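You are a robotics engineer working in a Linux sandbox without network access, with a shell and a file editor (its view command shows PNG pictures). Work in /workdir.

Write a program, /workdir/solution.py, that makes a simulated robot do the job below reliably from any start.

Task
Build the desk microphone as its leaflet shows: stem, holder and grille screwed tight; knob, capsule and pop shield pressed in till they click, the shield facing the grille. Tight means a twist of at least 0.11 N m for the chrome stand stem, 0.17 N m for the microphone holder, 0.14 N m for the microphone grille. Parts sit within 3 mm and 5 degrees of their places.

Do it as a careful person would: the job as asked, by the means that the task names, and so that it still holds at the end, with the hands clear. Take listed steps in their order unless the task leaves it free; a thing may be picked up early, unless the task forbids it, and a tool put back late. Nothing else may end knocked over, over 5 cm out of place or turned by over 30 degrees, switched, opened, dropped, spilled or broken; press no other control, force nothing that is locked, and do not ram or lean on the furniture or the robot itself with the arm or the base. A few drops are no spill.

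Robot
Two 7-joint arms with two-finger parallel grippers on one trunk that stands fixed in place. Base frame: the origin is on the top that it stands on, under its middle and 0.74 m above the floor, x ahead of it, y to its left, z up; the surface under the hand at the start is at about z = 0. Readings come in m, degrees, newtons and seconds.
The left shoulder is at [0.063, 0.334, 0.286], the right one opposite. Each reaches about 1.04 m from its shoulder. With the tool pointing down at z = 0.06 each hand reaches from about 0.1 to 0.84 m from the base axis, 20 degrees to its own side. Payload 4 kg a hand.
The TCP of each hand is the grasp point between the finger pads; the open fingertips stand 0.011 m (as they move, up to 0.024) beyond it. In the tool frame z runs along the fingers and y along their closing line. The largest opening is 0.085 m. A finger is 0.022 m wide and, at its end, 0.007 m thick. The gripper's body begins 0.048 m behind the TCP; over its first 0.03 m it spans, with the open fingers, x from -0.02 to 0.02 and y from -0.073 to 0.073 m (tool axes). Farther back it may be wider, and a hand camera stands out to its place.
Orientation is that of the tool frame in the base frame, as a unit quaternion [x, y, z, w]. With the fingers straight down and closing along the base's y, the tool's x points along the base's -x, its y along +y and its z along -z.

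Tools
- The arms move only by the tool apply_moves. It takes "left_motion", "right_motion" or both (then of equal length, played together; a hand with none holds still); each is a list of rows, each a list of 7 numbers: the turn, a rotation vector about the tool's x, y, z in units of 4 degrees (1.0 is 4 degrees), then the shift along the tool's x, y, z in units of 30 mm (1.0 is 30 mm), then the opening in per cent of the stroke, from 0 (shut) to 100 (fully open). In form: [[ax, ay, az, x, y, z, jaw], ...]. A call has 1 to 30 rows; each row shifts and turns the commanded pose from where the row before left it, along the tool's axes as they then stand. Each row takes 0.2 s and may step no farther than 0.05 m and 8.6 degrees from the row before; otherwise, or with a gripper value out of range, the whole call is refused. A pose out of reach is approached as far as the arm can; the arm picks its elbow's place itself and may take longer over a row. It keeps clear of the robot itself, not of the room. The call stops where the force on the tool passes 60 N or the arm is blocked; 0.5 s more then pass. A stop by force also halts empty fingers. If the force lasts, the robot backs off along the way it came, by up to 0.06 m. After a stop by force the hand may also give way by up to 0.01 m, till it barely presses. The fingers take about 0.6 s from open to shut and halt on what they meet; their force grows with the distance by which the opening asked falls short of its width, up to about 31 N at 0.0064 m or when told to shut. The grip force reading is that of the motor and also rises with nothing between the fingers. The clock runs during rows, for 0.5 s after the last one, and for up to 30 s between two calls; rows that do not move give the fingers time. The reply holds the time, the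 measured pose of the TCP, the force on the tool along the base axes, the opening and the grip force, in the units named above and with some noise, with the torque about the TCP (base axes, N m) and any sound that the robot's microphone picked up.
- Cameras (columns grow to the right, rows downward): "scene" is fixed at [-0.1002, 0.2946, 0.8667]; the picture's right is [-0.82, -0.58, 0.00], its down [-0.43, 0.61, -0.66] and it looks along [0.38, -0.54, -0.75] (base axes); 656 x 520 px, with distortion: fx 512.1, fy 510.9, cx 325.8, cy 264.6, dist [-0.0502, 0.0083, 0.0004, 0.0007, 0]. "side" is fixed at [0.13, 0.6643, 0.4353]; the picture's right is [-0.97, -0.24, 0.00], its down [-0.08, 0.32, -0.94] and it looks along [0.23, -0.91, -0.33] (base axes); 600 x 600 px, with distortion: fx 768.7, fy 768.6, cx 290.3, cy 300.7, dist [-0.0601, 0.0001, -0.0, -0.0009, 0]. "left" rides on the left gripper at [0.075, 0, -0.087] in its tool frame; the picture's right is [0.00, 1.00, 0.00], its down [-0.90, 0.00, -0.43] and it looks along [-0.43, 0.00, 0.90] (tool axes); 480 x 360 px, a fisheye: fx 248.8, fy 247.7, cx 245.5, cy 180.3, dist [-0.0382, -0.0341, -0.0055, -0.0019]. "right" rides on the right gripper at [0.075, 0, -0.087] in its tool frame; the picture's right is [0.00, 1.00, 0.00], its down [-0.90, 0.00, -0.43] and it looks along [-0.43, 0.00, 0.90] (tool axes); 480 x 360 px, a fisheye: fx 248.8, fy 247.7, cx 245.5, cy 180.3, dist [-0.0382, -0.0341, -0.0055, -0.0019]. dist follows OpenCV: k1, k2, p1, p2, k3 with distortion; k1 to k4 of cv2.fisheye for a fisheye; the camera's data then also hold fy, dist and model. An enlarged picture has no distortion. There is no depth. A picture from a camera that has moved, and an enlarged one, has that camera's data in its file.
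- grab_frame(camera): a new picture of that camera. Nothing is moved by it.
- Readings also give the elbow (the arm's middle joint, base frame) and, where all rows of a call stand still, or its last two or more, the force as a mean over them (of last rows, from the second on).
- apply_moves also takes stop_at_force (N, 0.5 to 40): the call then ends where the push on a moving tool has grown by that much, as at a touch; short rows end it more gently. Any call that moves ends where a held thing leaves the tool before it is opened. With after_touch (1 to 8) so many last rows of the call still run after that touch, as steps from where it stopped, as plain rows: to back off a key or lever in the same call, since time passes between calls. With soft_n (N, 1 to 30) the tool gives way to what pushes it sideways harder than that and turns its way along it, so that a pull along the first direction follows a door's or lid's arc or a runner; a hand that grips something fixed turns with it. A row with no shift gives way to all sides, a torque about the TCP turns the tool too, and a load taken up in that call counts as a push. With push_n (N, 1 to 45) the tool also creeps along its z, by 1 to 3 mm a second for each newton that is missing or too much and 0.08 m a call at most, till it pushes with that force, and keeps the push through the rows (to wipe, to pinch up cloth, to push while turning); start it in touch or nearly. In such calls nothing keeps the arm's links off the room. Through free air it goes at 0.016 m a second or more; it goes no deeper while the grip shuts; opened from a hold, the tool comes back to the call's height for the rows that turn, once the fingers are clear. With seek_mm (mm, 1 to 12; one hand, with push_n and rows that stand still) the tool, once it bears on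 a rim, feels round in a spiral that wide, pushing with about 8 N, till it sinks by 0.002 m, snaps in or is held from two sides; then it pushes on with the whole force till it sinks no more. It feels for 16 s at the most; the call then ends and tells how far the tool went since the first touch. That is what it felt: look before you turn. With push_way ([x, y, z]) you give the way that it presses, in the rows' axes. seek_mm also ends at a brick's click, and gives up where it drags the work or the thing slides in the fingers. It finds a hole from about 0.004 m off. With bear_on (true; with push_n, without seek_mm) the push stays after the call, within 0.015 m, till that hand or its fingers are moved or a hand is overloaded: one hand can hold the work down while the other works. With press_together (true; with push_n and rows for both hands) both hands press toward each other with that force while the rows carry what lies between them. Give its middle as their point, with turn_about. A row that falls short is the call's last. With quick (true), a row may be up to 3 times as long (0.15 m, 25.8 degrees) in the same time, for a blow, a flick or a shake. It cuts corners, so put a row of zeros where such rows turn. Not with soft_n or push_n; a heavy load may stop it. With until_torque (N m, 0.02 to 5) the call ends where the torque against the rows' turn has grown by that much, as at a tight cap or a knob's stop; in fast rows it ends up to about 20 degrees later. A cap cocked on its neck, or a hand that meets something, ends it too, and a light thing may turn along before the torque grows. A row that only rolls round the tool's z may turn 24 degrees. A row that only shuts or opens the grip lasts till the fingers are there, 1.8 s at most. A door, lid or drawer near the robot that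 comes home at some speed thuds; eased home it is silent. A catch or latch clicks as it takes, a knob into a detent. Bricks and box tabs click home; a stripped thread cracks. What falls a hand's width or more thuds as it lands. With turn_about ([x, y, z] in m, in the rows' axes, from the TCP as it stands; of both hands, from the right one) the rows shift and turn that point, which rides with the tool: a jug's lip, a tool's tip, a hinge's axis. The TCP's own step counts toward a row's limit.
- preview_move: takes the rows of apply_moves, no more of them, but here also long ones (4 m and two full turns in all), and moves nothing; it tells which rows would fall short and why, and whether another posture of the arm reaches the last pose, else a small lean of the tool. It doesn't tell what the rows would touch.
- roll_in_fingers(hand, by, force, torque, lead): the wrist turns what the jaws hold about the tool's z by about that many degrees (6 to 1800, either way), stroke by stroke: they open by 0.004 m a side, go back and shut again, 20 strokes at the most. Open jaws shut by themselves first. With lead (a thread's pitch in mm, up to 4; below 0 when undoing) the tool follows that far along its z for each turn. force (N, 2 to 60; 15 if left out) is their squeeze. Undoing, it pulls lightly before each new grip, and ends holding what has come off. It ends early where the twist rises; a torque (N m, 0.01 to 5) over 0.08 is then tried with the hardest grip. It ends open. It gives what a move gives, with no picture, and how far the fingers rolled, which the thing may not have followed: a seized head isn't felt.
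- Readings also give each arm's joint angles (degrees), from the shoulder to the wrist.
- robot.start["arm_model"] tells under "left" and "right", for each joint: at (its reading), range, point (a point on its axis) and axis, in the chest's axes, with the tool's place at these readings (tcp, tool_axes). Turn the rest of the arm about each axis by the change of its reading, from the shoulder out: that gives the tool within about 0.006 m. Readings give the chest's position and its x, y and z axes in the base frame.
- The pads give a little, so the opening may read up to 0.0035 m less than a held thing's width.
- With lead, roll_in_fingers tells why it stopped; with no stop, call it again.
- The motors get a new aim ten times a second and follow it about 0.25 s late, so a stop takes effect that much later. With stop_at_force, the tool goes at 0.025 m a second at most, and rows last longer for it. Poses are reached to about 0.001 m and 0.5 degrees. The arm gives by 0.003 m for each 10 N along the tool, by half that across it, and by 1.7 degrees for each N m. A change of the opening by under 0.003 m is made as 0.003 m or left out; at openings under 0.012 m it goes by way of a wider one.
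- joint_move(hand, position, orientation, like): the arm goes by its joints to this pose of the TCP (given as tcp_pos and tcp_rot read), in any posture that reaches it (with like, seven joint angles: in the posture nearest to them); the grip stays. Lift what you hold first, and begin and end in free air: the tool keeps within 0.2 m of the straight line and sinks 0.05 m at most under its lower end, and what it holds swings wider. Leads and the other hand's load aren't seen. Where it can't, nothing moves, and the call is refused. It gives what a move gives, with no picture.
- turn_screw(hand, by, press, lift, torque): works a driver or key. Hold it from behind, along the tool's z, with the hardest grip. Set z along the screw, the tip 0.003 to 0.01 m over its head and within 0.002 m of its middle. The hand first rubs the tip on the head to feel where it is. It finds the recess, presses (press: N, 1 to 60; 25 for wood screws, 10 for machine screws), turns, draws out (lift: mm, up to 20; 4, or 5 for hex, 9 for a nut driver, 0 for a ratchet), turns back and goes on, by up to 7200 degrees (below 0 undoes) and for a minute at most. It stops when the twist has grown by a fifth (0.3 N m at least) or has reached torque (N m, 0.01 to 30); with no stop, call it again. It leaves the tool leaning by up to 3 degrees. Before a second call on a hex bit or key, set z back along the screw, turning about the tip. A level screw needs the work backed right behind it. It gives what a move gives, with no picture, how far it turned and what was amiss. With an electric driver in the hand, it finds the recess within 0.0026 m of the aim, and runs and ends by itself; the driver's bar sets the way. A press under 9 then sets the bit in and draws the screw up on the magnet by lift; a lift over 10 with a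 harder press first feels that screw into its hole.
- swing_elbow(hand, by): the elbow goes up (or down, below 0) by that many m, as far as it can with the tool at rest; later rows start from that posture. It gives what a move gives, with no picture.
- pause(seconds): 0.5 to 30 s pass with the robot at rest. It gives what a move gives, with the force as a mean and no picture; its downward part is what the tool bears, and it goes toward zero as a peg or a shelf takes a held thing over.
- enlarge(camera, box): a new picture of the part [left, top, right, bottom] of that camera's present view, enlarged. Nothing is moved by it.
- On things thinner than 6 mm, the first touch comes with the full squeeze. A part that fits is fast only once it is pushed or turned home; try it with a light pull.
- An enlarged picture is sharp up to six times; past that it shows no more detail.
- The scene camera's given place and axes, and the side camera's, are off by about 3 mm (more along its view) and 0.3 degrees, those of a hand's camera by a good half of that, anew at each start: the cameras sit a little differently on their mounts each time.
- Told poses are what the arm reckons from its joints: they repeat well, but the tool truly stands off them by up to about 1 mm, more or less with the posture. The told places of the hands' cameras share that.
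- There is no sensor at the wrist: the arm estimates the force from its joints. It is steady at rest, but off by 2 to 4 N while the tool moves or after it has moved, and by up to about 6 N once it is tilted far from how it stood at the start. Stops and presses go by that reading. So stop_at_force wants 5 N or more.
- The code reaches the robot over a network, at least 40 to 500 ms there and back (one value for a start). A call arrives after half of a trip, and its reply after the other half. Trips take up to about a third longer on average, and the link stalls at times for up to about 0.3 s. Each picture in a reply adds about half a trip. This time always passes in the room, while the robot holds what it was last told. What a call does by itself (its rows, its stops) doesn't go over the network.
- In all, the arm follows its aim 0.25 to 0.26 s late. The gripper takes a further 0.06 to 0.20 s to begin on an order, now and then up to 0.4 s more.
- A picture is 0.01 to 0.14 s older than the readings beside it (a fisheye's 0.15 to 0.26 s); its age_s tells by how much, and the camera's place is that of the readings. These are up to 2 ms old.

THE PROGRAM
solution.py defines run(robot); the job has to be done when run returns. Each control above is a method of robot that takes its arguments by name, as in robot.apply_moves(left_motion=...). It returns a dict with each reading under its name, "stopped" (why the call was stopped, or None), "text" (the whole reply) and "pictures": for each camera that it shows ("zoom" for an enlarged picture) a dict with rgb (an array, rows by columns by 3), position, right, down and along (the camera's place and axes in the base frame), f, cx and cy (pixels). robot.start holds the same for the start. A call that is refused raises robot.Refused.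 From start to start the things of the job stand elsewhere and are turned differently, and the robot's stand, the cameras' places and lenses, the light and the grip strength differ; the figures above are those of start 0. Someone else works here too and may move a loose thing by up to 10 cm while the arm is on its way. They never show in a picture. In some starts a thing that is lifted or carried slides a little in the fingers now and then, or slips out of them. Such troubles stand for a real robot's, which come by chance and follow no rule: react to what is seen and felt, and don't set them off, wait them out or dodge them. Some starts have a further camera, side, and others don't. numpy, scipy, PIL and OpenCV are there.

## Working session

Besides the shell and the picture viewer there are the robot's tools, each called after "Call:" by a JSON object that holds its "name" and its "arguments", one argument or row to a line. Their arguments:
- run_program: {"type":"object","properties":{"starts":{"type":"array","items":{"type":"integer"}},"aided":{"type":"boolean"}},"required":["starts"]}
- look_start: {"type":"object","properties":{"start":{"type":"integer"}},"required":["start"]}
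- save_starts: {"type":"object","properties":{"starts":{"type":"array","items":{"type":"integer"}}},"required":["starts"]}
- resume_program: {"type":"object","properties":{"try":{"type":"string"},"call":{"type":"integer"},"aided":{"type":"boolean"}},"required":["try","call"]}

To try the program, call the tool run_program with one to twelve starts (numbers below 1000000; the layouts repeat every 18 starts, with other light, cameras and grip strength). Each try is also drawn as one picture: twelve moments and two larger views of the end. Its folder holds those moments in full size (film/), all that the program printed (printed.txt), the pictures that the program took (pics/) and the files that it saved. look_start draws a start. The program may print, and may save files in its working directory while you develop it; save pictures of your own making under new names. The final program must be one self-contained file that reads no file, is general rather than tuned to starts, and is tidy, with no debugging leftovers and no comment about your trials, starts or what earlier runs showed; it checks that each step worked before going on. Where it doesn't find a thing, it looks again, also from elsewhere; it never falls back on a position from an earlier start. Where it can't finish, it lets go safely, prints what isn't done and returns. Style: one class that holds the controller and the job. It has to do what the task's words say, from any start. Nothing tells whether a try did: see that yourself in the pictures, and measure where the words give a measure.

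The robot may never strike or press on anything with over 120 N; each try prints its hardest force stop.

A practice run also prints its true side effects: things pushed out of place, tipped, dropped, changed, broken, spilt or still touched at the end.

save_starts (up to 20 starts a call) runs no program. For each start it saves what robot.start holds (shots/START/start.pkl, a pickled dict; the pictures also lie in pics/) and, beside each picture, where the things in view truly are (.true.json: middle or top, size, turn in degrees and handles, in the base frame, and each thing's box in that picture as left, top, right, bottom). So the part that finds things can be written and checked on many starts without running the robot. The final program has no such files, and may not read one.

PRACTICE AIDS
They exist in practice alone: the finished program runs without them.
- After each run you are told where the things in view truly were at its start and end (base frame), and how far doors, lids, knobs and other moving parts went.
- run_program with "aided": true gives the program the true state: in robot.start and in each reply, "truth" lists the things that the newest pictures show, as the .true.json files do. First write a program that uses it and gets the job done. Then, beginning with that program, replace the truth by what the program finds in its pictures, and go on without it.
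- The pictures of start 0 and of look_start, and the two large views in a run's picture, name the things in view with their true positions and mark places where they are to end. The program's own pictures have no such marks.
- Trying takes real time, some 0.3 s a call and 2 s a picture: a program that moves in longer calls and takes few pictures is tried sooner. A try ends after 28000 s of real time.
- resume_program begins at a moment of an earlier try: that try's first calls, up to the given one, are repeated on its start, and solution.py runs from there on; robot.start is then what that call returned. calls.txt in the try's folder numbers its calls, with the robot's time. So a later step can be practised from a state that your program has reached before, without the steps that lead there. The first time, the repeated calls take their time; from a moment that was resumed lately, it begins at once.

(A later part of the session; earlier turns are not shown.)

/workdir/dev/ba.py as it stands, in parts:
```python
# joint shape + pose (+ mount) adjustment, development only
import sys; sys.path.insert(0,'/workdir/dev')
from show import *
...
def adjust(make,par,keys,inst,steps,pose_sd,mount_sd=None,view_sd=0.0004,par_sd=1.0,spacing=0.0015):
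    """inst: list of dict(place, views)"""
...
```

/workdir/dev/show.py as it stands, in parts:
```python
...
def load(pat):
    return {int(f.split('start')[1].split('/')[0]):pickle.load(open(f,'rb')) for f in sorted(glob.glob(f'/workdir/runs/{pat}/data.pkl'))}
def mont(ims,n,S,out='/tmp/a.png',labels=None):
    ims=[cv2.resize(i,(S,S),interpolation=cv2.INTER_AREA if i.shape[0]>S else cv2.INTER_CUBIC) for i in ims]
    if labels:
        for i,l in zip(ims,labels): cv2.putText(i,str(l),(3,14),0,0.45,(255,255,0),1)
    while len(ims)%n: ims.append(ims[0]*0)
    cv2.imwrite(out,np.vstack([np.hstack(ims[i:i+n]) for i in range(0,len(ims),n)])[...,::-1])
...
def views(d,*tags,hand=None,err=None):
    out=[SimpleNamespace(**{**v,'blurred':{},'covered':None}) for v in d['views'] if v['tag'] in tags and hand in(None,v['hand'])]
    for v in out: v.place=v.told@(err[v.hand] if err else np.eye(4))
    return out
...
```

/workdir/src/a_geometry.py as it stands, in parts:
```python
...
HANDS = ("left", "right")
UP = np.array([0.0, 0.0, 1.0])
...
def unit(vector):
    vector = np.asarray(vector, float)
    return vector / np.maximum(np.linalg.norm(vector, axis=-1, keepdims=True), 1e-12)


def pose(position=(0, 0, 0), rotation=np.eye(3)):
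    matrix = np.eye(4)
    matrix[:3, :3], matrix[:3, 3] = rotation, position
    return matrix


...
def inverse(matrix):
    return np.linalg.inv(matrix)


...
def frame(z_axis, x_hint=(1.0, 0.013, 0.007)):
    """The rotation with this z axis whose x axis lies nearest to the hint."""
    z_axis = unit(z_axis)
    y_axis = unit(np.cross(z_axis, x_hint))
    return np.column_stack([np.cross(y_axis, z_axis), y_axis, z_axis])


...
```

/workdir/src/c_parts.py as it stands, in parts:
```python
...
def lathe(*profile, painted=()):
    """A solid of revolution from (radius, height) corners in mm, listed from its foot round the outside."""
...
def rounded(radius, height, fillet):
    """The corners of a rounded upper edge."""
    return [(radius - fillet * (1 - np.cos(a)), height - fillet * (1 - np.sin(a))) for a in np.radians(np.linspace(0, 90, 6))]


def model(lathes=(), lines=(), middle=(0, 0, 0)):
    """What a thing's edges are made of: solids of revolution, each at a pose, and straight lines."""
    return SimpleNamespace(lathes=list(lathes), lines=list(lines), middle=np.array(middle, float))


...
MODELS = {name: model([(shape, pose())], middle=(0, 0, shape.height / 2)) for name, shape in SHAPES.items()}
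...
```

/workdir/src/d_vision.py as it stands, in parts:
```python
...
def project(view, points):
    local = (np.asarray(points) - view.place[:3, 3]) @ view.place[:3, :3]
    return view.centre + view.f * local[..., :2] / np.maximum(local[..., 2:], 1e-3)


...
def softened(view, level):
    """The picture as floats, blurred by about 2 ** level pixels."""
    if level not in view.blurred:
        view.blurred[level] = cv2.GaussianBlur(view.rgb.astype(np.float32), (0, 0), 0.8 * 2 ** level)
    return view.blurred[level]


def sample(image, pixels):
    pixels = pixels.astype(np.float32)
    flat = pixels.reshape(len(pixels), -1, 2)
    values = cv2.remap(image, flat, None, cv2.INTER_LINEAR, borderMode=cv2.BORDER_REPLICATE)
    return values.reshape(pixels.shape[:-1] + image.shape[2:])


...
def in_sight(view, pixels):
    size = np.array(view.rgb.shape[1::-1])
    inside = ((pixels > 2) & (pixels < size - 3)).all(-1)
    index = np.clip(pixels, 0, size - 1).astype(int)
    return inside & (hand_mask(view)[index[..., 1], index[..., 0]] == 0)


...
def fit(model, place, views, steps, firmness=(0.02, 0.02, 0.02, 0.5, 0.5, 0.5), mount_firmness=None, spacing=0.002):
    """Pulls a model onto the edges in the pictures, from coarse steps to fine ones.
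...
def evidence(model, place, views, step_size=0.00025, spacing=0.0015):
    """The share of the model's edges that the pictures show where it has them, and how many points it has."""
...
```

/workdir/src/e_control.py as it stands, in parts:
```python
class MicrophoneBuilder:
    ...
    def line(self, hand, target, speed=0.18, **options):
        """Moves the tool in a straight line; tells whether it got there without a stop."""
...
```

Call:
{"name": "run_program", "arguments": {
  "starts": [21,23,24,26,27,29,30,31,32,33,34,35],
  "aided": true
}}

```text
start 21: the program ran to its end; ended at 117 s after 62 calls; force stops 0; side effects: none; picture: runs/008_start21/film.png
truly, at the start (base frame, m): teal microphone body middle [0.316, 0.116, 0.059], turned -7.0 degrees; orange channel ring middle [0.38, 0.125, 0.018], turned -90.0 degrees; chrome stand stem middle [0.394, 0.289, 0.022], turned -76.0 degrees; microphone holder middle [0.281, 0.207, 0.035], turned -46.0 degrees; gold capsule middle [0.185, -0.234, 0.014], turned -145.0 degrees; microphone grille middle [0.381, -0.137, 0.033], turned 63.0 degrees; orange gain knob middle [0.392, -0.298, 0.021], turned -59.0 degrees; pop shield middle [0.377, -0.232, 0.129], turned -90.0 degrees; microphone leaflet middle [0.574, 0.022, 0.133], turned -88.0 degrees; microphone base middle [0.335, 0.0, 0.028], turned -90.0 degrees; microphone board middle [0.32, 0.0, 0.013], turned -90.0 degrees; blue shorts middle [0.476, 0.478, 0.034], its own corners (two of the hem, then the upper outer ends) [[0.485, 0.527, 0.001], [0.366, 0.52, 0.001], [0.354, 0.412, 0.004], [0.503, 0.386, 0.003]], the middle of its top edge [0.398, 0.458, 0.001], 18% lying open
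truly, at the end (base frame, m): teal microphone body middle [0.316, 0.116, 0.059], turned -7.0 degrees; orange channel ring middle [0.38, 0.125, 0.018], turned -90.0 degrees; chrome stand stem middle [0.394, 0.289, 0.022], turned -76.0 degrees; microphone holder middle [0.281, 0.207, 0.035], turned -46.0 degrees; gold capsule middle [0.185, -0.234, 0.014], turned -145.0 degrees; microphone grille middle [0.381, -0.137, 0.033], turned 63.0 degrees; orange gain knob middle [0.392, -0.298, 0.021], turned -59.0 degrees; pop shield middle [0.377, -0.232, 0.129], turned -90.0 degrees; microphone base middle [0.335, 0.0, 0.028], turned -90.0 degrees; microphone board middle [0.32, 0.0, 0.013], turned -90.0 degrees; microphone leaflet middle [0.574, 0.022, 0.133], turned -88.0 degrees
0 0 True [ 48.   24.9  -3.3 101.3   2.1  53.7 118.2] 41.2
0 0 True [  48.9   24.6   -1.3  102.2    0.4   53.  -118.8] 87.4
shield 0 shield 0 shield 0

start 23: the program ran to its end; ended at 118 s after 64 calls; force stops 0; side effects: none; picture: runs/008_start23/film.png
truly, at the start (base frame, m): teal microphone body middle [0.087, 0.159, 0.021], turned 92.0 degrees; orange channel ring middle [0.315, 0.167, 0.018], turned 68.0 degrees; chrome stand stem middle [0.253, 0.279, 0.013], turned 21.0 degrees; microphone holder middle [0.124, -0.073, 0.023], turned -84.0 degrees; gold capsule middle [0.378, -0.306, 0.026], turned 96.0 degrees; microphone grille middle [0.175, -0.298, 0.033], turned -151.0 degrees; orange gain knob middle [0.282, -0.231, 0.021], turned 155.0 degrees; pop shield middle [0.327, -0.282, 0.129], turned -90.0 degrees; microphone leaflet middle [0.532, -0.044, 0.133], turned -94.0 degrees; microphone base middle [0.285, -0.05, 0.028], turned -90.0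 degrees; microphone board middle [0.27, -0.05, 0.013], turned -90.0 degrees; blue shorts middle [0.426, 0.428, 0.034], its own corners (two of the hem, then the upper outer ends) [[0.435, 0.477, 0.001], [0.316, 0.47, 0.001], [0.304, 0.363, 0.004], [0.453, 0.337, 0.003]], the middle of its top edge [0.348, 0.408, 0.001], 18% lying open
truly, at the end (base frame, m): teal microphone body middle [0.087, 0.159, 0.021], turned 92.0 degrees; orange channel ring middle [0.315, 0.167, 0.018], turned 68.0 degrees; chrome stand stem middle [0.253, 0.279, 0.013], turned 21.0 degrees; microphone holder middle [0.124, -0.073, 0.023], turned -84.0 degrees; gold capsule middle [0.378, -0.306, 0.026], turned 96.0 degrees; microphone grille middle [0.175, -0.298, 0.033], turned -151.0 degrees; orange gain knob middle [0.282, -0.231, 0.021], turned 155.0 degrees; pop shield middle [0.327, -0.282, 0.129], turned -90.0 degrees; microphone base middle [0.285, -0.05, 0.028], turned -90.0 degrees; microphone board middle [0.27, -0.05, 0.013], turned -90.0 degrees; microphone leaflet middle [0.532, -0.044, 0.133], turned -94.0 degrees
0 0 True [  56.8   26.2   -3.1   99.4    1.6   54.2 -119. ] 44.8
0 0 True [ 49.8  16.9  -1.6 114.6   0.4  48.3 120.1] 90.2
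shield 0 shield 0 shield 0

start 24: the program ran to its end; ended at 95 s after 56 calls; force stops 0; side effects: none; picture: runs/008_start24/film.png
truly, at the start (base frame, m): teal microphone body middle [0.127, 0.0, 0.021], turned -94.0 degrees; orange channel ring middle [0.129, -0.132, 0.006], turned -17.0 degrees; chrome stand stem middle [0.21, 0.145, 0.021], turned 31.0 degrees; microphone holder middle [0.25, 0.242, 0.035], turned -126.0 degrees; gold capsule middle [0.314, -0.211, 0.026], turned -19.0 degrees; microphone grille middle [0.309, -0.325, 0.033], turned 166.0 degrees; orange gain knob middle [0.258, -0.262, 0.021], turned 45.0 degrees; pop shield middle [0.377, -0.282, 0.129], turned -90.0 degrees; microphone leaflet middle [0.594, -0.062, 0.133], turned -89.0 degrees; microphone base middle [0.335, -0.05, 0.028], turned -90.0 degrees; microphone board middle [0.32, -0.05, 0.013], turned -90.0 degrees
truly, at the end (base frame, m): teal microphone body middle [0.127, 0.0, 0.021], turned -94.0 degrees; orange channel ring middle [0.129, -0.132, 0.006], turned -17.0 degrees; chrome stand stem middle [0.21, 0.145, 0.021], turned 31.0 degrees; microphone holder middle [0.25, 0.242, 0.035], turned -126.0 degrees; gold capsule middle [0.314, -0.211, 0.026], turned -19.0 degrees; microphone grille middle [0.309, -0.325, 0.033], turned 166.0 degrees; orange gain knob middle [0.258, -0.262, 0.021], turned 45.0 degrees; pop shield middle [0.377, -0.282, 0.129], turned -90.0 degrees; microphone base middle [0.335, -0.05, 0.028], turned -90.0 degrees; microphone board middle [0.32, -0.05, 0.013], turned -90.0 degrees; microphone leaflet middle [0.594, -0.062, 0.133], turned -89.0 degrees
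0 0 True [ 53.4  29.4  -1.   93.6   0.5  57.3 118.3] 41.8
0 0 True [ 44.5  20.7  -0.8 108.5   0.2  50.7 120.2] 86.2
shield 0 shield 0 shield None

start 26: the program ran to its end; ended at 116 s after 63 calls; force stops 0; side effects: none; picture: runs/008_start26/film.png
truly, at the start (base frame, m): teal microphone body middle [0.213, 0.257, 0.059], turned 24.0 degrees; orange channel ring middle [0.202, 0.155, 0.017], turned 84.0 degrees; chrome stand stem middle [0.277, 0.267, 0.022], turned -69.0 degrees; microphone holder middle [0.184, -0.005, 0.023], turned -75.0 degrees; gold capsule middle [0.433, -0.256, 0.026], turned -152.0 degrees; microphone grille middle [0.215, -0.212, 0.032], turned -122.0 degrees; orange gain knob middle [0.286, -0.316, 0.009], turned 148.0 degrees; pop shield middle [0.377, -0.232, 0.129], turned -90.0 degrees; microphone leaflet middle [0.584, -0.029, 0.133], turned -91.0 degrees; microphone base middle [0.335, 0.0, 0.028], turned -90.0 degrees; microphone board middle [0.32, 0.0, 0.013], turned -90.0 degrees; blue shorts middle [0.476, 0.478, 0.034], its own corners (two of the hem, then the upper outer ends) [[0.485, 0.527, 0.001], [0.366, 0.52, 0.001], [0.354, 0.413, 0.004], [0.503, 0.387, 0.003]], the middle of its top edge [0.398, 0.458, 0.001], 18% lying open
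truly, at the end (base frame, m): teal microphone body middle [0.213, 0.257, 0.059], turned 24.0 degrees; orange channel ring middle [0.202, 0.155, 0.017], turned 84.0 degrees; chrome stand stem middle [0.277, 0.267, 0.022], turned -69.0 degrees; microphone holder middle [0.184, -0.005, 0.023], turned -75.0 degrees; gold capsule middle [0.433, -0.256, 0.026], turned -152.0 degrees; microphone grille middle [0.215, -0.212, 0.032], turned -122.0 degrees; orange gain knob middle [0.286, -0.316, 0.009], turned 148.0 degrees; pop shield middle [0.377, -0.232, 0.129], turned -90.0 degrees; microphone base middle [0.335, 0.0, 0.028], turned -90.0 degrees; microphone board middle [0.32, 0.0, 0.013], turned -90.0 degrees; microphone leaflet middle [0.584, -0.029, 0.133], turned -91.0 degrees
0 0 True [ 48.3  24.8  -2.9 101.8   2.   53.1 118. ] 45.9
0 0 True [ 47.   25.1  -4.3 101.2   2.5  54.  117.9] 95.4
shield 0 shield 0 shield 0

start 27: the program ran to its end; ended at 140 s after 63 calls; force stops 0; side effects: none; picture: runs/008_start27/film.png
truly, at the start (base frame, m): teal microphone body middle [0.138, -0.221, 0.021], turned 90.0 degrees; orange channel ring middle [0.356, 0.087, 0.018], turned 72.0 degrees; chrome stand stem middle [0.189, 0.026, 0.016], turned 151.0 degrees; microphone holder middle [0.209, 0.099, 0.035], turned 12.0 degrees; gold capsule middle [0.159, -0.334, 0.014], turned -46.0 degrees; microphone grille middle [0.379, -0.51, 0.021], turned 156.0 degrees; orange gain knob middle [0.216, -0.369, 0.021], turned 129.0 degrees; pop shield middle [0.377, -0.382, 0.129], turned -90.0 degrees; microphone leaflet middle [0.572, -0.16, 0.133], turned -91.0 degrees; microphone base middle [0.335, -0.15, 0.028], turned -90.0 degrees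; microphone board middle [0.32, -0.15, 0.013], turned -90.0 degrees
truly, at the end (base frame, m): teal microphone body middle [0.138, -0.221, 0.021], turned 90.0 degrees; orange channel ring middle [0.356, 0.087, 0.018], turned 72.0 degrees; chrome stand stem middle [0.189, 0.026, 0.016], turned 151.0 degrees; microphone holder middle [0.209, 0.099, 0.035], turned 12.0 degrees; gold capsule middle [0.159, -0.334, 0.014], turned -46.0 degrees; microphone grille middle [0.379, -0.51, 0.021], turned 156.0 degrees; orange gain knob middle [0.216, -0.369, 0.021], turned 129.0 degrees; pop shield middle [0.377, -0.382, 0.129], turned -90.0 degrees; microphone base middle [0.335, -0.15, 0.028], turned -90.0 degrees; microphone board middle [0.32, -0.15, 0.013], turned -90.0 degrees; microphone leaflet middle [0.572, -0.16, 0.133], turned -91.0 degrees
truly, parts that move: door lever turns from 0 (shut) to 40 (open) degrees: -0 at the start, -0 to -0 on the way, -0 at the end
0 0 True [ 58.4  39.3  -3.1  75.3   2.4  65.2 118.7] 45.1
0 0 True [  30.7   13.5   -3.   119.3    1.4   47.1 -119.6] 95.7
shield 0 shield 0 shield 0

start 29: the program ran to its end; ended at 116 s after 57 calls; force stops 0; side effects: none; picture: runs/008_start29/film.png
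truly, at the start (base frame, m): teal microphone body middle [0.183, -0.023, 0.047], turned -134.0 degrees; orange channel ring middle [0.124, 0.069, 0.006], turned 84.0 degrees; chrome stand stem middle [0.337, 0.124, 0.022], turned 81.0 degrees; microphone holder middle [0.236, 0.221, 0.035], turned 71.0 degrees; gold capsule middle [0.317, -0.241, 0.026], turned -90.0 degrees; microphone grille middle [0.227, -0.262, 0.033], turned -167.0 degrees; orange gain knob middle [0.461, -0.244, 0.009], turned 94.0 degrees; pop shield middle [0.377, -0.282, 0.129], turned -90.0 degrees; microphone leaflet middle [0.6, -0.071, 0.133], turned -90.0 degrees; microphone base middle [0.335, -0.05, 0.028], turned -90.0 degrees; microphone board middle [0.32, -0.05, 0.013], turned -90.0 degrees
truly, at the end (base frame, m): teal microphone body middle [0.183, -0.023, 0.047], turned -134.0 degrees; orange channel ring middle [0.124, 0.069, 0.006], turned 84.0 degrees; chrome stand stem middle [0.337, 0.124, 0.022], turned 81.0 degrees; microphone holder middle [0.236, 0.221, 0.035], turned 71.0 degrees; gold capsule middle [0.317, -0.241, 0.026], turned -90.0 degrees; microphone grille middle [0.227, -0.262, 0.033], turned -167.0 degrees; orange gain knob middle [0.461, -0.244, 0.009], turned 94.0 degrees; pop shield middle [0.377, -0.282, 0.129], turned -90.0 degrees; microphone base middle [0.335, -0.05, 0.028], turned -90.0 degrees; microphone board middle [0.32, -0.05, 0.013], turned -90.0 degrees; microphone leaflet middle [0.6, -0.071, 0.133], turned -90.0 degrees
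0 0 True [ 51.8  29.2  -2.9  94.1   1.5  56.7 117.6] 51.7
0 0 True [ 43.2  20.7  -3.2 108.7   1.9  50.5 119.5] 103.7
shield 0 shield 0 shield None

start 30: the program ran to its end; ended at 117 s after 63 calls; force stops 0; side effects: none; picture: runs/008_start30/film.png
truly, at the start (base frame, m): teal microphone body middle [0.199, 0.219, 0.059], turned 24.0 degrees; orange channel ring middle [0.253, 0.416, 0.006], turned -159.0 degrees; chrome stand stem middle [0.104, -0.072, 0.01], turned -143.0 degrees; microphone holder middle [0.127, 0.135, 0.023], turned -58.0 degrees; gold capsule middle [0.365, -0.115, 0.026], turned -79.0 degrees; microphone grille middle [0.22, -0.232, 0.033], turned -87.0 degrees; orange gain knob middle [0.287, -0.263, 0.009], turned -178.0 degrees; pop shield middle [0.328, -0.179, 0.129], turned -89.0 degrees; microphone leaflet middle [0.54, 0.049, 0.133], turned -93.0 degrees; microphone base middle [0.285, 0.05, 0.028], turned -90.0 degrees; microphone board middle [0.27, 0.05, 0.013], turned -90.0 degrees
truly, at the end (base frame, m): teal microphone body middle [0.199, 0.219, 0.059], turned 24.0 degrees; orange channel ring middle [0.253, 0.416, 0.006], turned -159.0 degrees; chrome stand stem middle [0.104, -0.072, 0.01], turned -143.0 degrees; microphone holder middle [0.127, 0.135, 0.023], turned -58.0 degrees; gold capsule middle [0.365, -0.115, 0.026], turned -79.0 degrees; microphone grille middle [0.22, -0.232, 0.033], turned -87.0 degrees; orange gain knob middle [0.287, -0.263, 0.009], turned -178.0 degrees; pop shield middle [0.328, -0.179, 0.129], turned -89.0 degrees; microphone base middle [0.285, 0.05, 0.028], turned -90.0 degrees; microphone board middle [0.27, 0.05, 0.013], turned -90.0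 degrees; microphone leaflet middle [0.54, 0.049, 0.133], turned -93.0 degrees
0 0 True [ 49.3  16.6  -2.5 114.4   1.1  48.5 120.1] 42.3
0 0 True [  60.1   25.9    1.1   99.9   -0.6   53.9 -119.7] 88.1
shield 0 shield 0 shield 0

start 31: the program ran to its end; ended at 128 s after 56 calls; force stops 0; side effects: none; picture: runs/008_start31/film.png
truly, at the start (base frame, m): teal microphone body middle [0.392, 0.177, 0.059], turned -56.0 degrees; orange channel ring middle [0.308, 0.19, 0.018], turned -139.0 degrees; chrome stand stem middle [0.463, 0.107, 0.01], turned -8.0 degrees; microphone holder middle [0.223, 0.201, 0.035], turned -109.0 degrees; gold capsule middle [0.274, -0.213, 0.026], turned 127.0 degrees; microphone grille middle [0.524, -0.357, 0.021], turned 140.0 degrees; orange gain knob middle [0.366, -0.348, 0.021], turned 24.0 degrees; pop shield middle [0.377, -0.282, 0.129], turned -90.0 degrees; microphone leaflet middle [0.603, -0.054, 0.133], turned -89.0 degrees; microphone base middle [0.335, -0.05, 0.028], turned -90.0 degrees; microphone board middle [0.32, -0.05, 0.013], turned -90.0 degrees; blue shorts middle [0.476, 0.428, 0.034], its own corners (two of the hem, then the upper outer ends) [[0.485, 0.477, 0.001], [0.366, 0.47, 0.001], [0.354, 0.363, 0.004], [0.503, 0.337, 0.003]], the middle of its top edge [0.398, 0.408, 0.001], 18% lying open
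truly, at the end (base frame, m): teal microphone body middle [0.392, 0.177, 0.059], turned -56.0 degrees; orange channel ring middle [0.308, 0.19, 0.018], turned -139.0 degrees; chrome stand stem middle [0.463, 0.107, 0.01], turned -8.0 degrees; microphone holder middle [0.223, 0.201, 0.035], turned -109.0 degrees; gold capsule middle [0.274, -0.213, 0.026], turned 127.0 degrees; microphone grille middle [0.524, -0.357, 0.021], turned 140.0 degrees; orange gain knob middle [0.366, -0.348, 0.021], turned 24.0 degrees; pop shield middle [0.377, -0.282, 0.129], turned -90.0 degrees; microphone base middle [0.335, -0.05, 0.028], turned -90.0 degrees; microphone board middle [0.32, -0.05, 0.013], turned -90.0 degrees; microphone leaflet middle [0.603, -0.054, 0.133], turned -89.0 degrees
0 0 True [ 53.3  29.3  -1.2  94.1   1.   56.8 120.3] 55.0
0 0 True [  44.9   20.9   -1.   108.4    0.7   51.1 -119.6] 104.3
shield 0 shield 0 shield None

start 32: the program ran to its end; ended at 135 s after 63 calls; force stops 0; side effects: none; picture: runs/008_start32/film.png
truly, at the start (base frame, m): teal microphone body middle [0.314, 0.261, 0.059], turned 41.0 degrees; orange channel ring middle [0.167, 0.287, 0.016], turned 170.0 degrees; chrome stand stem middle [0.1, 0.185, 0.01], turned -16.0 degrees; microphone holder middle [0.11, -0.02, 0.023], turned 15.0 degrees; gold capsule middle [0.183, -0.228, 0.026], turned 65.0 degrees; microphone grille middle [0.352, -0.14, 0.033], turned 171.0 degrees; orange gain knob middle [0.25, -0.21, 0.021], turned 141.0 degrees; pop shield middle [0.327, -0.232, 0.129], turned -90.0 degrees; microphone leaflet middle [0.526, 0.01, 0.133], turned -95.0 degrees; microphone base middle [0.285, 0.0, 0.028], turned -90.0 degrees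; microphone board middle [0.27, 0.0, 0.013], turned -90.0 degrees; blue shorts middle [0.426, 0.478, 0.034], its own corners (two of the hem, then the upper outer ends) [[0.435, 0.527, 0.001], [0.316, 0.52, 0.001], [0.304, 0.413, 0.004], [0.453, 0.387, 0.003]], the middle of its top edge [0.348, 0.458, 0.001], 18% lying open
truly, at the end (base frame, m): teal microphone body middle [0.314, 0.261, 0.059], turned 41.0 degrees; orange channel ring middle [0.167, 0.287, 0.016], turned 170.0 degrees; chrome stand stem middle [0.1, 0.185, 0.01], turned -16.0 degrees; microphone holder middle [0.11, -0.02, 0.023], turned 15.0 degrees; gold capsule middle [0.183, -0.228, 0.026], turned 65.0 degrees; microphone grille middle [0.352, -0.14, 0.033], turned 171.0 degrees; orange gain knob middle [0.25, -0.21, 0.021], turned 141.0 degrees; pop shield middle [0.327, -0.232, 0.129], turned -90.0 degrees; microphone base middle [0.285, 0.0, 0.028], turned -90.0 degrees; microphone board middle [0.27, 0.0, 0.013], turned -90.0 degrees; microphone leaflet middle [0.526, 0.01, 0.133], turned -95.0 degrees
0 0 True [ 5.480e+01  2.120e+01 -7.000e-01  1.073e+02  1.000e-01  5.130e+01
 -1.196e+02] 50.5
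0 0 True [ 54.3  21.3  -1.5 107.1   0.5  51.5 119.8] 104.9
shield 0 shield 0 shield 0

start 33: the program ran to its end; ended at 105 s after 62 calls; force stops 0; side effects: none; picture: runs/008_start33/film.png
truly, at the start (base frame, m): teal microphone body middle [0.49, 0.244, 0.021], turned -77.0 degrees; orange channel ring middle [0.316, 0.291, 0.018], turned -10.0 degrees; chrome stand stem middle [0.159, 0.066, 0.01], turned -78.0 degrees; microphone holder middle [0.182, 0.136, 0.023], turned 53.0 degrees; gold capsule middle [0.177, -0.148, 0.014], turned -116.0 degrees; microphone grille middle [0.269, -0.177, 0.033], turned -162.0 degrees; orange gain knob middle [0.293, -0.276, 0.021], turned 93.0 degrees; pop shield middle [0.377, -0.232, 0.129], turned -90.0 degrees; microphone base middle [0.335, 0.0, 0.028], turned -90.0 degrees; microphone board middle [0.32, 0.0, 0.013], turned -90.0 degrees; microphone leaflet middle [0.597, -0.002, 0.133], turned -89.0 degrees
truly, at the end (base frame, m): teal microphone body middle [0.49, 0.244, 0.021], turned -77.0 degrees; orange channel ring middle [0.316, 0.291, 0.018], turned -10.0 degrees; chrome stand stem middle [0.159, 0.066, 0.01], turned -78.0 degrees; microphone holder middle [0.182, 0.136, 0.023], turned 53.0 degrees; gold capsule middle [0.177, -0.148, 0.014], turned -116.0 degrees; microphone grille middle [0.269, -0.177, 0.033], turned -162.0 degrees; orange gain knob middle [0.293, -0.276, 0.021], turned 93.0 degrees; pop shield middle [0.377, -0.232, 0.129], turned -90.0 degrees; microphone base middle [0.335, 0.0, 0.028], turned -90.0 degrees; microphone board middle [0.32, 0.0, 0.013], turned -90.0 degrees; microphone leaflet middle [0.597, -0.002, 0.133], turned -89.0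 degrees
0 0 True [ 47.4  24.9  -3.7 101.6   2.   53.4 118.5] 41.3
0 0 True [ 49.2  25.1  -1.5 100.8   1.   54.4 119.6] 87.1
shield 0 shield 0 shield 0

start 34: the program ran to its end; ended at 128 s after 62 calls; force stops 0; side effects: none; picture: runs/008_start34/film.png
truly, at the start (base frame, m): teal microphone body middle [0.488, 0.339, 0.021], turned 96.0 degrees; orange channel ring middle [0.149, 0.235, 0.006], turned 118.0 degrees; chrome stand stem middle [0.177, -0.109, 0.01], turned 45.0 degrees; microphone holder middle [0.353, 0.293, 0.035], turned -52.0 degrees; gold capsule middle [0.467, -0.162, 0.012], turned -89.0 degrees; microphone grille middle [0.168, -0.198, 0.021], turned -42.0 degrees; orange gain knob middle [0.259, -0.287, 0.021], turned 58.0 degrees; pop shield middle [0.377, -0.232, 0.129], turned -90.0 degrees; microphone leaflet middle [0.615, 0.025, 0.133], turned -92.0 degrees; microphone base middle [0.335, 0.0, 0.028], turned -90.0 degrees; microphone board middle [0.32, 0.0, 0.013], turned -90.0 degrees
truly, at the end (base frame, m): teal microphone body middle [0.488, 0.339, 0.021], turned 96.0 degrees; orange channel ring middle [0.149, 0.235, 0.006], turned 118.0 degrees; chrome stand stem middle [0.177, -0.109, 0.01], turned 45.0 degrees; microphone holder middle [0.353, 0.293, 0.035], turned -52.0 degrees; gold capsule middle [0.467, -0.162, 0.012], turned -89.0 degrees; microphone grille middle [0.168, -0.198, 0.021], turned -42.0 degrees; orange gain knob middle [0.259, -0.287, 0.021], turned 58.0 degrees; pop shield middle [0.377, -0.232, 0.129], turned -90.0 degrees; microphone base middle [0.335, 0.0, 0.028], turned -90.0 degrees; microphone board middle [0.32, 0.0, 0.013], turned -90.0 degrees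; microphone leaflet middle [0.615, 0.025, 0.133], turned -92.0 degrees
0 0 True [ 46.6  24.9  -5.1 101.9   3.1  53.2 118.1] 48.8
0 0 True [  48.2   24.7   -2.6  101.6    1.4   53.3 -119.4] 96.1
shield 0 shield 0 shield 0

start 35: the program ran to its end; ended at 110 s after 63 calls; force stops 0; side effects: none; picture: runs/008_start35/film.png
truly, at the start (base frame, m): teal microphone body middle [0.313, 0.24, 0.059], turned -175.0 degrees; orange channel ring middle [0.225, 0.208, 0.018], turned 39.0 degrees; chrome stand stem middle [0.46, 0.135, 0.01], turned 40.0 degrees; microphone holder middle [0.364, 0.325, 0.035], turned 170.0 degrees; gold capsule middle [0.427, -0.159, 0.026], turned -166.0 degrees; microphone grille middle [0.274, -0.142, 0.033], turned 119.0 degrees; orange gain knob middle [0.291, -0.273, 0.009], turned -97.0 degrees; pop shield middle [0.377, -0.182, 0.129], turned -90.0 degrees; microphone leaflet middle [0.585, 0.05, 0.133], turned -90.0 degrees; microphone base middle [0.335, 0.05, 0.028], turned -90.0 degrees; microphone board middle [0.32, 0.05, 0.013], turned -90.0 degrees
truly, at the end (base frame, m): teal microphone body middle [0.313, 0.24, 0.059], turned -175.0 degrees; orange channel ring middle [0.225, 0.208, 0.018], turned 39.0 degrees; chrome stand stem middle [0.46, 0.135, 0.01], turned 40.0 degrees; microphone holder middle [0.364, 0.325, 0.035], turned 170.0 degrees; gold capsule middle [0.427, -0.159, 0.026], turned -166.0 degrees; microphone grille middle [0.274, -0.142, 0.033], turned 119.0 degrees; orange gain knob middle [0.291, -0.273, 0.009], turned -97.0 degrees; pop shield middle [0.377, -0.182, 0.129], turned -90.0 degrees; microphone base middle [0.335, 0.05, 0.028], turned -90.0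 degrees; microphone board middle [0.32, 0.05, 0.013], turned -90.0 degrees; microphone leaflet middle [0.585, 0.05, 0.133], turned -90.0 degrees
0 0 True [ 44.4  20.6  -1.3 108.2   0.8  51.  119.4] 42.7
0 0 True [ 52.5  29.1  -2.2  94.2   1.3  56.4 120. ] 93.1
shield 0 shield 0 shield 0
```

```bash
cd /workdir && cat > dev/cal.py <<'E'
import sys; sys.path.insert(0,'/workdir/dev')
from show import *
D=load('00[78]*'); out={}
for s,d in D.items():
    c=np.array(d['truth']['base']['centre']); err={}; r=[]
    for h in HANDS:
        V=views(d,'base',hand=h)
        P=fit(MODELS['base'],pose(c*[1,1,0]+0.012*UP),V,[0.001,0.0005,0.0003,0.0002,0.0002],(0.003,0.003,0.0003,0.001,0.001,0.05),(0.002,)*3+(0.004,)*3)
        err[h]=inverse(V[0].told)@V[0].place; r.append(f"{(P[:3,3]-c)[:2]*1000} {evidence(MODELS['base'],P,V,0.0003)[0]:.2f}")
    out[s]=err; print(s,*r,end=' | ')
pickle.dump(out,open('/workdir/dev/err.pkl','wb'))
print(np.mean([e[:3,3] for o in out.values() for e in o.values()],0)*1000,np.std([e[:3,3] for o in out.values() for e in o.values()],0)*1000)
E
python3 dev/cal.py; cat > /tmp/t7.py <<'E'
import sys; sys.path.insert(0,'/workdir/dev')
from show import *
D=load('008*'); E=pickle.load(open('/workdir/dev/err.pkl','rb'))
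d=D[33]; V=views(d,'shield',err=E[33]); c=np.array(d['truth']['shield']['centre']); b=np.array(d['truth']['board']['centre']); print(d['truth']['shield'])
def rect(v,o,a,bb,ra,rb,K):
    A,B=np.meshgrid(np.arange(*ra,1/K),np.arange(*rb,1/K)[::-1]); im=sample(v.rgb,project(v,o+A[...,None]*a/1000+B[...,None]*bb/1000))
    im=np.clip((im/255.)**0.6*300,0,255).astype(np.uint8)
    for x in range(ra[0],ra[1],10): cv2.line(im,((x-ra[0])*K,0),((x-ra[0])*K,8),(255,255,0)); cv2.putText(im,str(x),((x-ra[0])*K,18),0,0.35,(255,255,0))
    for x in range(rb[0],rb[1],10): cv2.line(im,(0,(rb[1]-x)*K),(8,(rb[1]-x)*K),(255,255,0)); cv2.putText(im,str(x),(10,(rb[1]-x)*K),0,0.35,(255,255,0))
    return im
Y=np.array([0,1.,0]); X=np.array([1.,0,0])
ims=[rect(V[0],c*[1,1,0],Y,UP,(-50,50),(160,260),6),V[2].rgb,rect(V[5],c*[1,1,0],unit(np.cross(V[5].place[:3,3]-c,UP)),UP,(-50,50),(0,100),6),V[1].rgb]
S=views(d,'survey',err=E[33])
ims+=[rect(S[4],b*[1,1,0]+0.012*UP,X,Y,(-120,-20),(80,180),6) if 0 else rect(S[5],b*[1,1,0]+0.012*UP,X,Y,(-120,-20),(80,180),6),rect(S[4],b*[1,1,0]+0.026*UP,X,Y,(-120,-20),(-180,-80),6)]
mont([np.ascontiguousarray(i) for i in ims],3,600)
E
python3 /tmp/t7.py
```

```text
0 [0.354 0.715] 0.95 [-0.289  0.021] 0.94 | 1 [1.399 0.429] 0.95 [-0.3    0.325] 0.70 | 10 [-0.08   0.368] 0.94 [ 0.65  -0.279] 0.95 | 2 [-1.581 -0.523] 0.94 [-0.954 -0.473] 0.94 | 4 [-1.64   0.516] 0.94 [-1.916  0.021] 0.92 | 7 [ 0.386 -1.126] 0.93 [-0.425 -0.091] 0.85 | 21 [-1.336  0.033] 0.90 [-0.29  -0.369] 0.92 | 23 [ 0.195 -0.153] 0.94 [1.07  1.153] 0.92 | 24 [-1.255  0.61 ] 0.94 [-0.703 -0.881] 0.90 | 26 [-1.165 -0.082] 0.92 [-0.166 -0.338] 0.87 | 27 [-1.263 -0.142] 0.94 [-0.231 -0.313] 0.94 | 29 [1.256 0.156] 0.94 [0.844 1.118] 0.86 | 30 [-1.231 -0.549] 0.95 [-0.356  0.475] 0.91 | 31 [ 0.779 -0.193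] 0.94 [ 0.242 -0.048] 0.94 | 32 [ 0.264 -0.479] 0.94 [-0.125  0.621] 0.91 | 33 [1.538 0.847] 0.95 [0.45  1.595] 0.93 | 34 [ 0.095 -1.371] 0.94 [0.046 1.149] 0.93 | 35 [-0.8   -0.452] 0.93 [-0.1  -0.86] 0.90 | [-0.005 -0.087  0.037] [0.997 1.099 1.796]
{'name': 'pop shield', 'centre': [0.377, -0.232, 0.129], 'size': [0.072, 0.015, 0.234], 'yaw': -90.0, 'tilt': 2, 'foot_top_z': [0.011, 0.247]}
```

View /tmp/a.png

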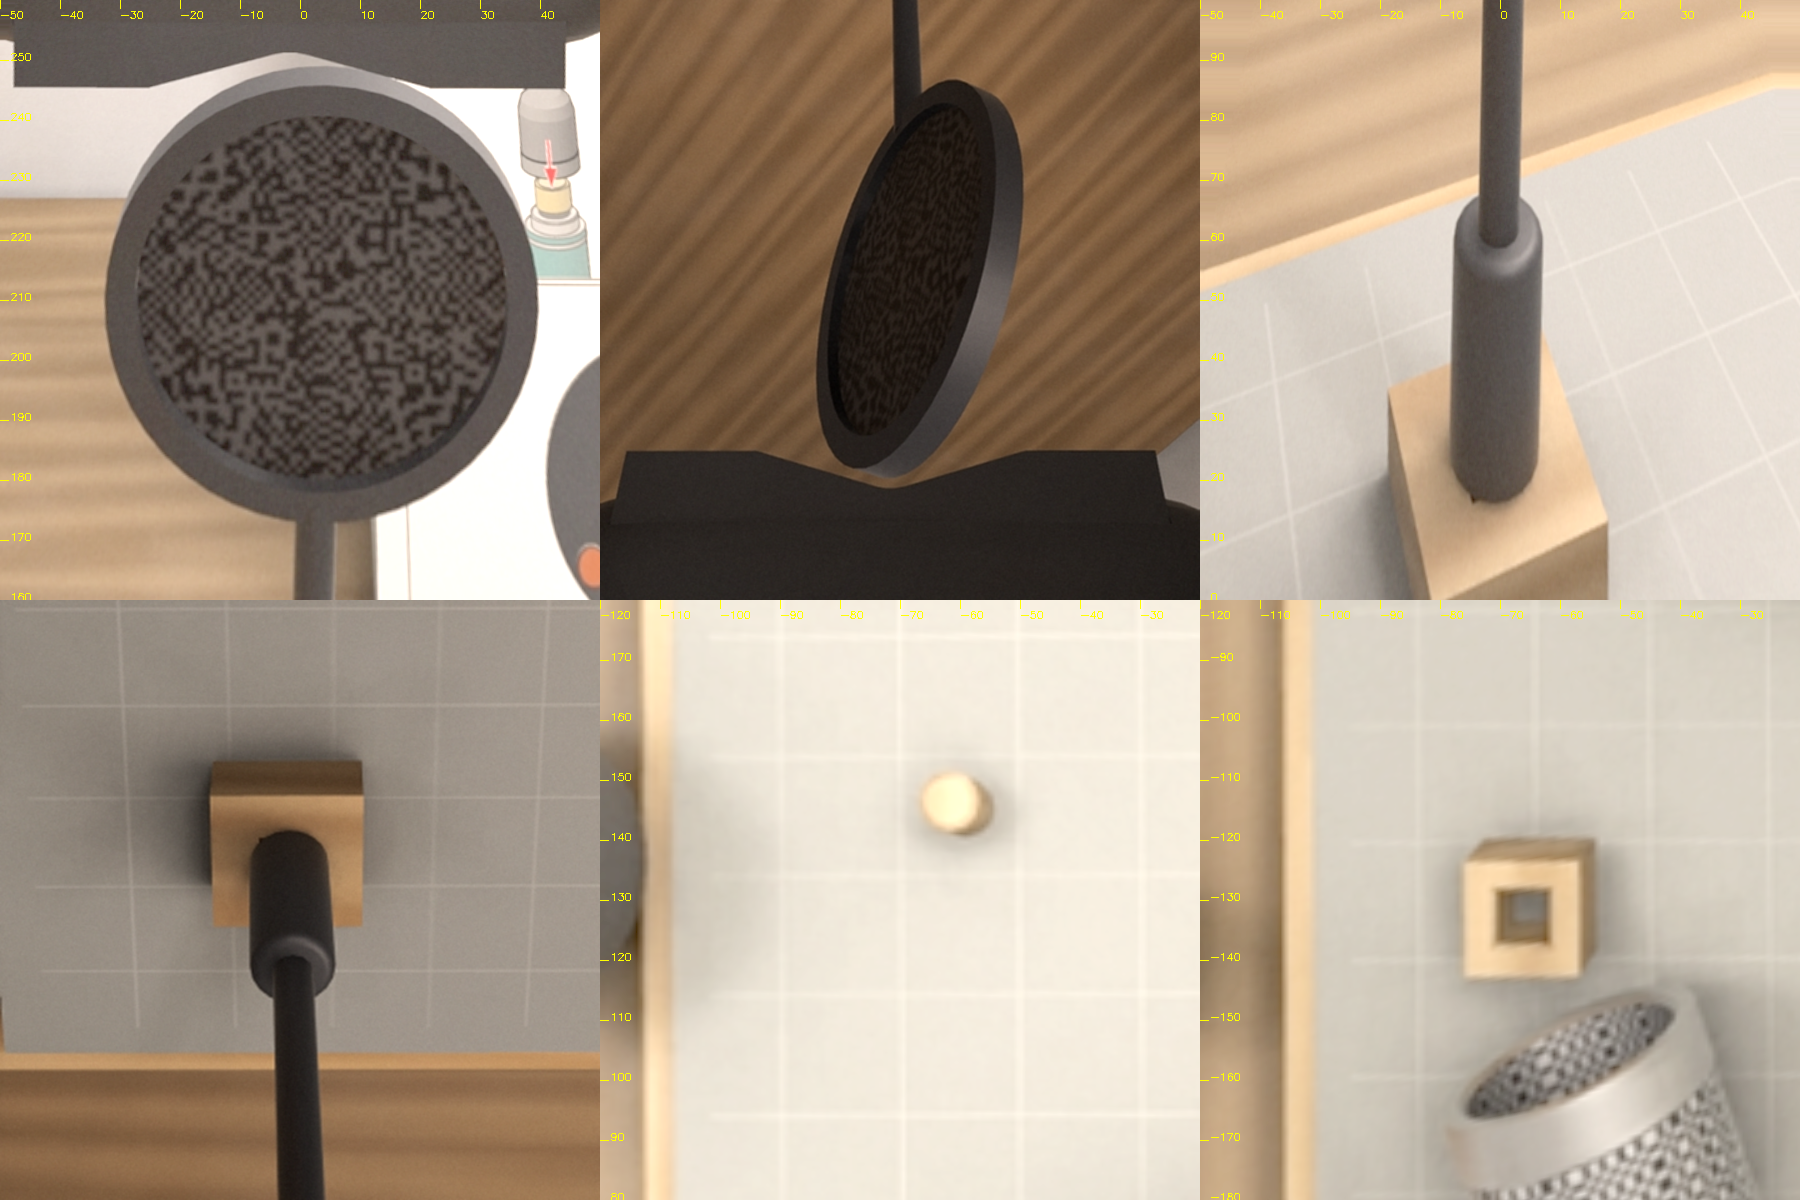

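```bash
cd /workdir && cat > /tmp/t8.py <<'E'
import sys; sys.path.insert(0,'/workdir/dev')
from ba import *
D=load('008*'); E=pickle.load(open('/workdir/dev/err.pkl','rb'))
def make(p):
    t=p['t']; w=p['w']
    return model([(lathe((0,p['z0']),(p['rs']-1.5,p['z0']),(p['rs'],p['z0']+1.5),*rounded(p['rs'],p['z1'],p['f']),(p['rr'],p['z1']),(p['rr'],163),(0,163)),pose()),
      (lathe((0,w),(p['ri'],w),(p['ri'],0),(p['R'],0),(p['R'],t),(p['ri'],t),(p['ri'],t-w),(0,t-w)),pose((-t/2000,0,0.198),frame((1,0,0),UP)))],middle=(0,0,0.117))
par=dict(t=6,w=2.5,z0=14,rs=7.5,z1=50,f=2.5,rr=3.3,ri=31,R=36); inst=[]
for s in (21,23,26,27,32,33):
    d=D[s]; V=views(d,'shield',err=E[s]); c=np.array(d['truth']['shield']['centre'])
    P=fit(make(par),pose(c*[1,1,0]+0.0125*UP),V,[0.001,0.0006,0.0004,0.0003],(0.003,0.003,0.001,0.05,0.05,0.1))
    inst.append(dict(place=P,views=V,s=s,b=np.array(d['truth']['board']['centre'])))
par=adjust(make,par,list(par),inst,[0.0003,0.0002,0.00015],(0.003,0.003,0.001,0.05,0.05,0.1),spacing=0.002)
for I in inst: print((I['place'][:3,3]-I['b']*[1,1,0])*1000,np.degrees(Rotation.from_matrix(I['place'][:3,:3]).as_rotvec()),evidence(make(par),I['place'],I['views']))
# fixtures
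def block(x,y,h,z): 
    c=[(x+a*h,y+b*h,z) for a,b in((-1,-1),(1,-1),(1,1),(-1,1))]; return [(c[i],c[i-1]) for i in range(4)]
for name,m,o in (('socket',model(lines=block(0,0,0.0095,0)+block(0,0,0.0045,0)),(-0.066,-0.133,0.022)),('stand',model(lines=block(0,0,0.012,0)),(0.06,-0.235,0.026)),
               ('peg',model([(lathe((0,0),(4.5,0),(4.5,12),(0,12)),pose())]),(-0.06,0.145,0.012)),('board',model(lines=[((-.11,-.295,0),(.11,-.295,0)),((-.11,.295,0),(.11,.295,0)),((-.11,-.295,0),(-.11,.295,0)),((.11,-.295,0),(.11,.295,0))]),(0,0,0.012))):
    r=[]
    for s in (21,23,26,27,32,33):
        d=D[s]; V=views(d,'survey',err=E[s]); b=np.array(d['truth']['board']['centre'])*[1,1,0]
        P=fit(m,pose(b+o),V,[0.0008,0.0006,0.0005],(0.003,0.003,0.003,1e-4,1e-4,0.01)); r.append([*(P[:3,3]-b)*1000,evidence(m,P,V,0.0006)[0]])
    print(name,np.median(r,0),np.std(r,0))
E
python3 /tmp/t8.py
cat > /tmp/t9.py <<'E'
import sys; sys.path.insert(0,'/workdir/dev')
from show import *
D=load('00[78]*'); E=pickle.load(open('/workdir/dev/err.pkl','rb'))
R={}
for s,d in D.items():
  for v in views(d,'survey',err=E[s]):
    hsv=cv2.cvtColor(softened(v,0)/255,cv2.COLOR_RGB2HSV); T=d['truth']; b=np.array(T['board']['centre'])
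    pts={n:np.array(T[n]['centre']) for n in T}
    pts['ring']=pts['ring']+[0.025,0,0.005]; pts['base']=pts['base']+[0.03,0,0]; pts['board']=b+[0.09,0.09,0]; pts['table']=np.array([0.15,-0.3,0]); pts['border']=b+[-0.1125,0.03,0]; pts['leaflet']=pts['leaflet']+[-0.015,0.01,0.01]
    pts['shield']=pts['shield']+[0,0,0.08]; pts['stand']=b+[0.068,-0.228,0.013]; pts['cloth']=b+[0.15,0.48,0.02]; pts['capsule']=pts['capsule']+[0,0,0.002]
    for n,p in pts.items():
        u=project(v,p[None])
        if in_sight(v,u)[0]: R.setdefault(n,[]).append(sample(hsv,u)[0])
for n,r in R.items(): print(n,len(r),*[np.percentile(np.array(r)[:,k],[3,15,50,85,97]).round(0 if k==0 else 2) for k in range(3)])
E
python3 /tmp/t9.py
```

```text
t=6.01±0.02 w=2.95±0.02 z0=12.81±0.22 rs=7.40±0.01 z1=50.00±0.21 f=1.90±0.08 rr=3.38±0.01 ri=30.91±0.03 R=35.93±0.03
[  54.607 -235.077   11.935] [-1.491  0.865  0.22 ] (0.7209374904632568, 1262)
[  56.356 -234.166   11.764] [-1.43   0.661  0.141] (0.7212944626808167, 1319)
[  55.575 -234.995   12.061] [-1.603  0.766  0.359] (0.6789715886116028, 1196)
[  54.995 -235.399   12.119] [-1.574  0.802  0.142] (0.7383446097373962, 1257)
[  55.243 -234.325   11.609] [-1.39   0.804  0.018] (0.7027875781059265, 1229)
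[  56.407 -233.68    12.24 ] [-1.502  0.676  0.211] (0.7445856332778931, 1335)
socket [ -69.709 -135.019   21.692    0.876] [1.05  0.618 1.184 0.07 ]
stand [  57.034 -237.253   23.799    0.428] [1.062 1.05  3.398 0.039]
peg [-60.461 144.825   9.723   0.597] [1.274 0.524 0.489 0.065]
board [ 3.891  0.468 29.851  0.643] [1.494 1.115 3.072 0.053]
holder 64 [ 16.  49. 203. 269. 326.] [0.01 0.02 0.04 0.08 0.11] [0.13 0.18 0.26 0.32 0.38]
board 72 [ 30.  53.  99. 173. 208.] [0.02 0.02 0.04 0.08 0.14] [0.48 0.53 0.59 0.69 0.77]
cloth 31 [207. 208. 210. 212. 213.] [0.41 0.45 0.49 0.51 0.52] [0.41 0.48 0.54 0.62 0.66]
body 53 [163. 176. 183. 203. 223.] [0.   0.04 0.27 0.44 0.63] [0.3  0.4  0.56 0.87 0.99]
ring 59 [19. 21. 22. 24. 25.] [0.52 0.61 0.67 0.75 0.81] [0.54 0.64 0.88 0.96 0.99]
border 51 [30. 32. 34. 36. 40.] [0.27 0.3  0.36 0.41 0.46] [0.33 0.47 0.64 0.72 0.82]
stem 61 [ 16.  32.  77. 203. 307.] [0.   0.01 0.03 0.1  0.2 ] [0.28 0.4  0.55 0.81 0.98]
leaflet 40 [ 26.  36.  52. 137. 276.] [0.01 0.02 0.03 0.1  0.12] [0.55 0.67 0.73 0.87 0.99]
base 85 [ 15.  33. 211. 234. 324.] [0.01 0.02 0.04 0.08 0.11] [0.23 0.26 0.31 0.37 0.46]
grille 66 [ 15.  27. 200. 229. 237.] [0.01 0.02 0.05 0.09 0.11] [0.18 0.36 0.48 0.66 0.82]
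table 36 [28. 30. 32. 33. 44.] [0.04 0.27 0.32 0.39 0.43] [0.29 0.37 0.47 0.56 0.58]
capsule 67 [40. 42. 46. 49. 61.] [0.16 0.29 0.4  0.48 0.68] [0.17 0.34 0.56 0.78 0.9 ]
knob 70 [12. 20. 22. 23. 36.] [0.25 0.61 0.74 0.81 0.94] [0.14 0.66 0.8  0.91 1.  ]
shield 53 [ 19.  28.  35. 214. 283.] [0.02 0.03 0.11 0.21 0.34] [0.12 0.15 0.22 0.27 0.3 ]
stand 76 [28. 30. 32. 34. 35.] [0.26 0.33 0.4  0.47 0.51] [0.32 0.38 0.47 0.59 0.69]
```

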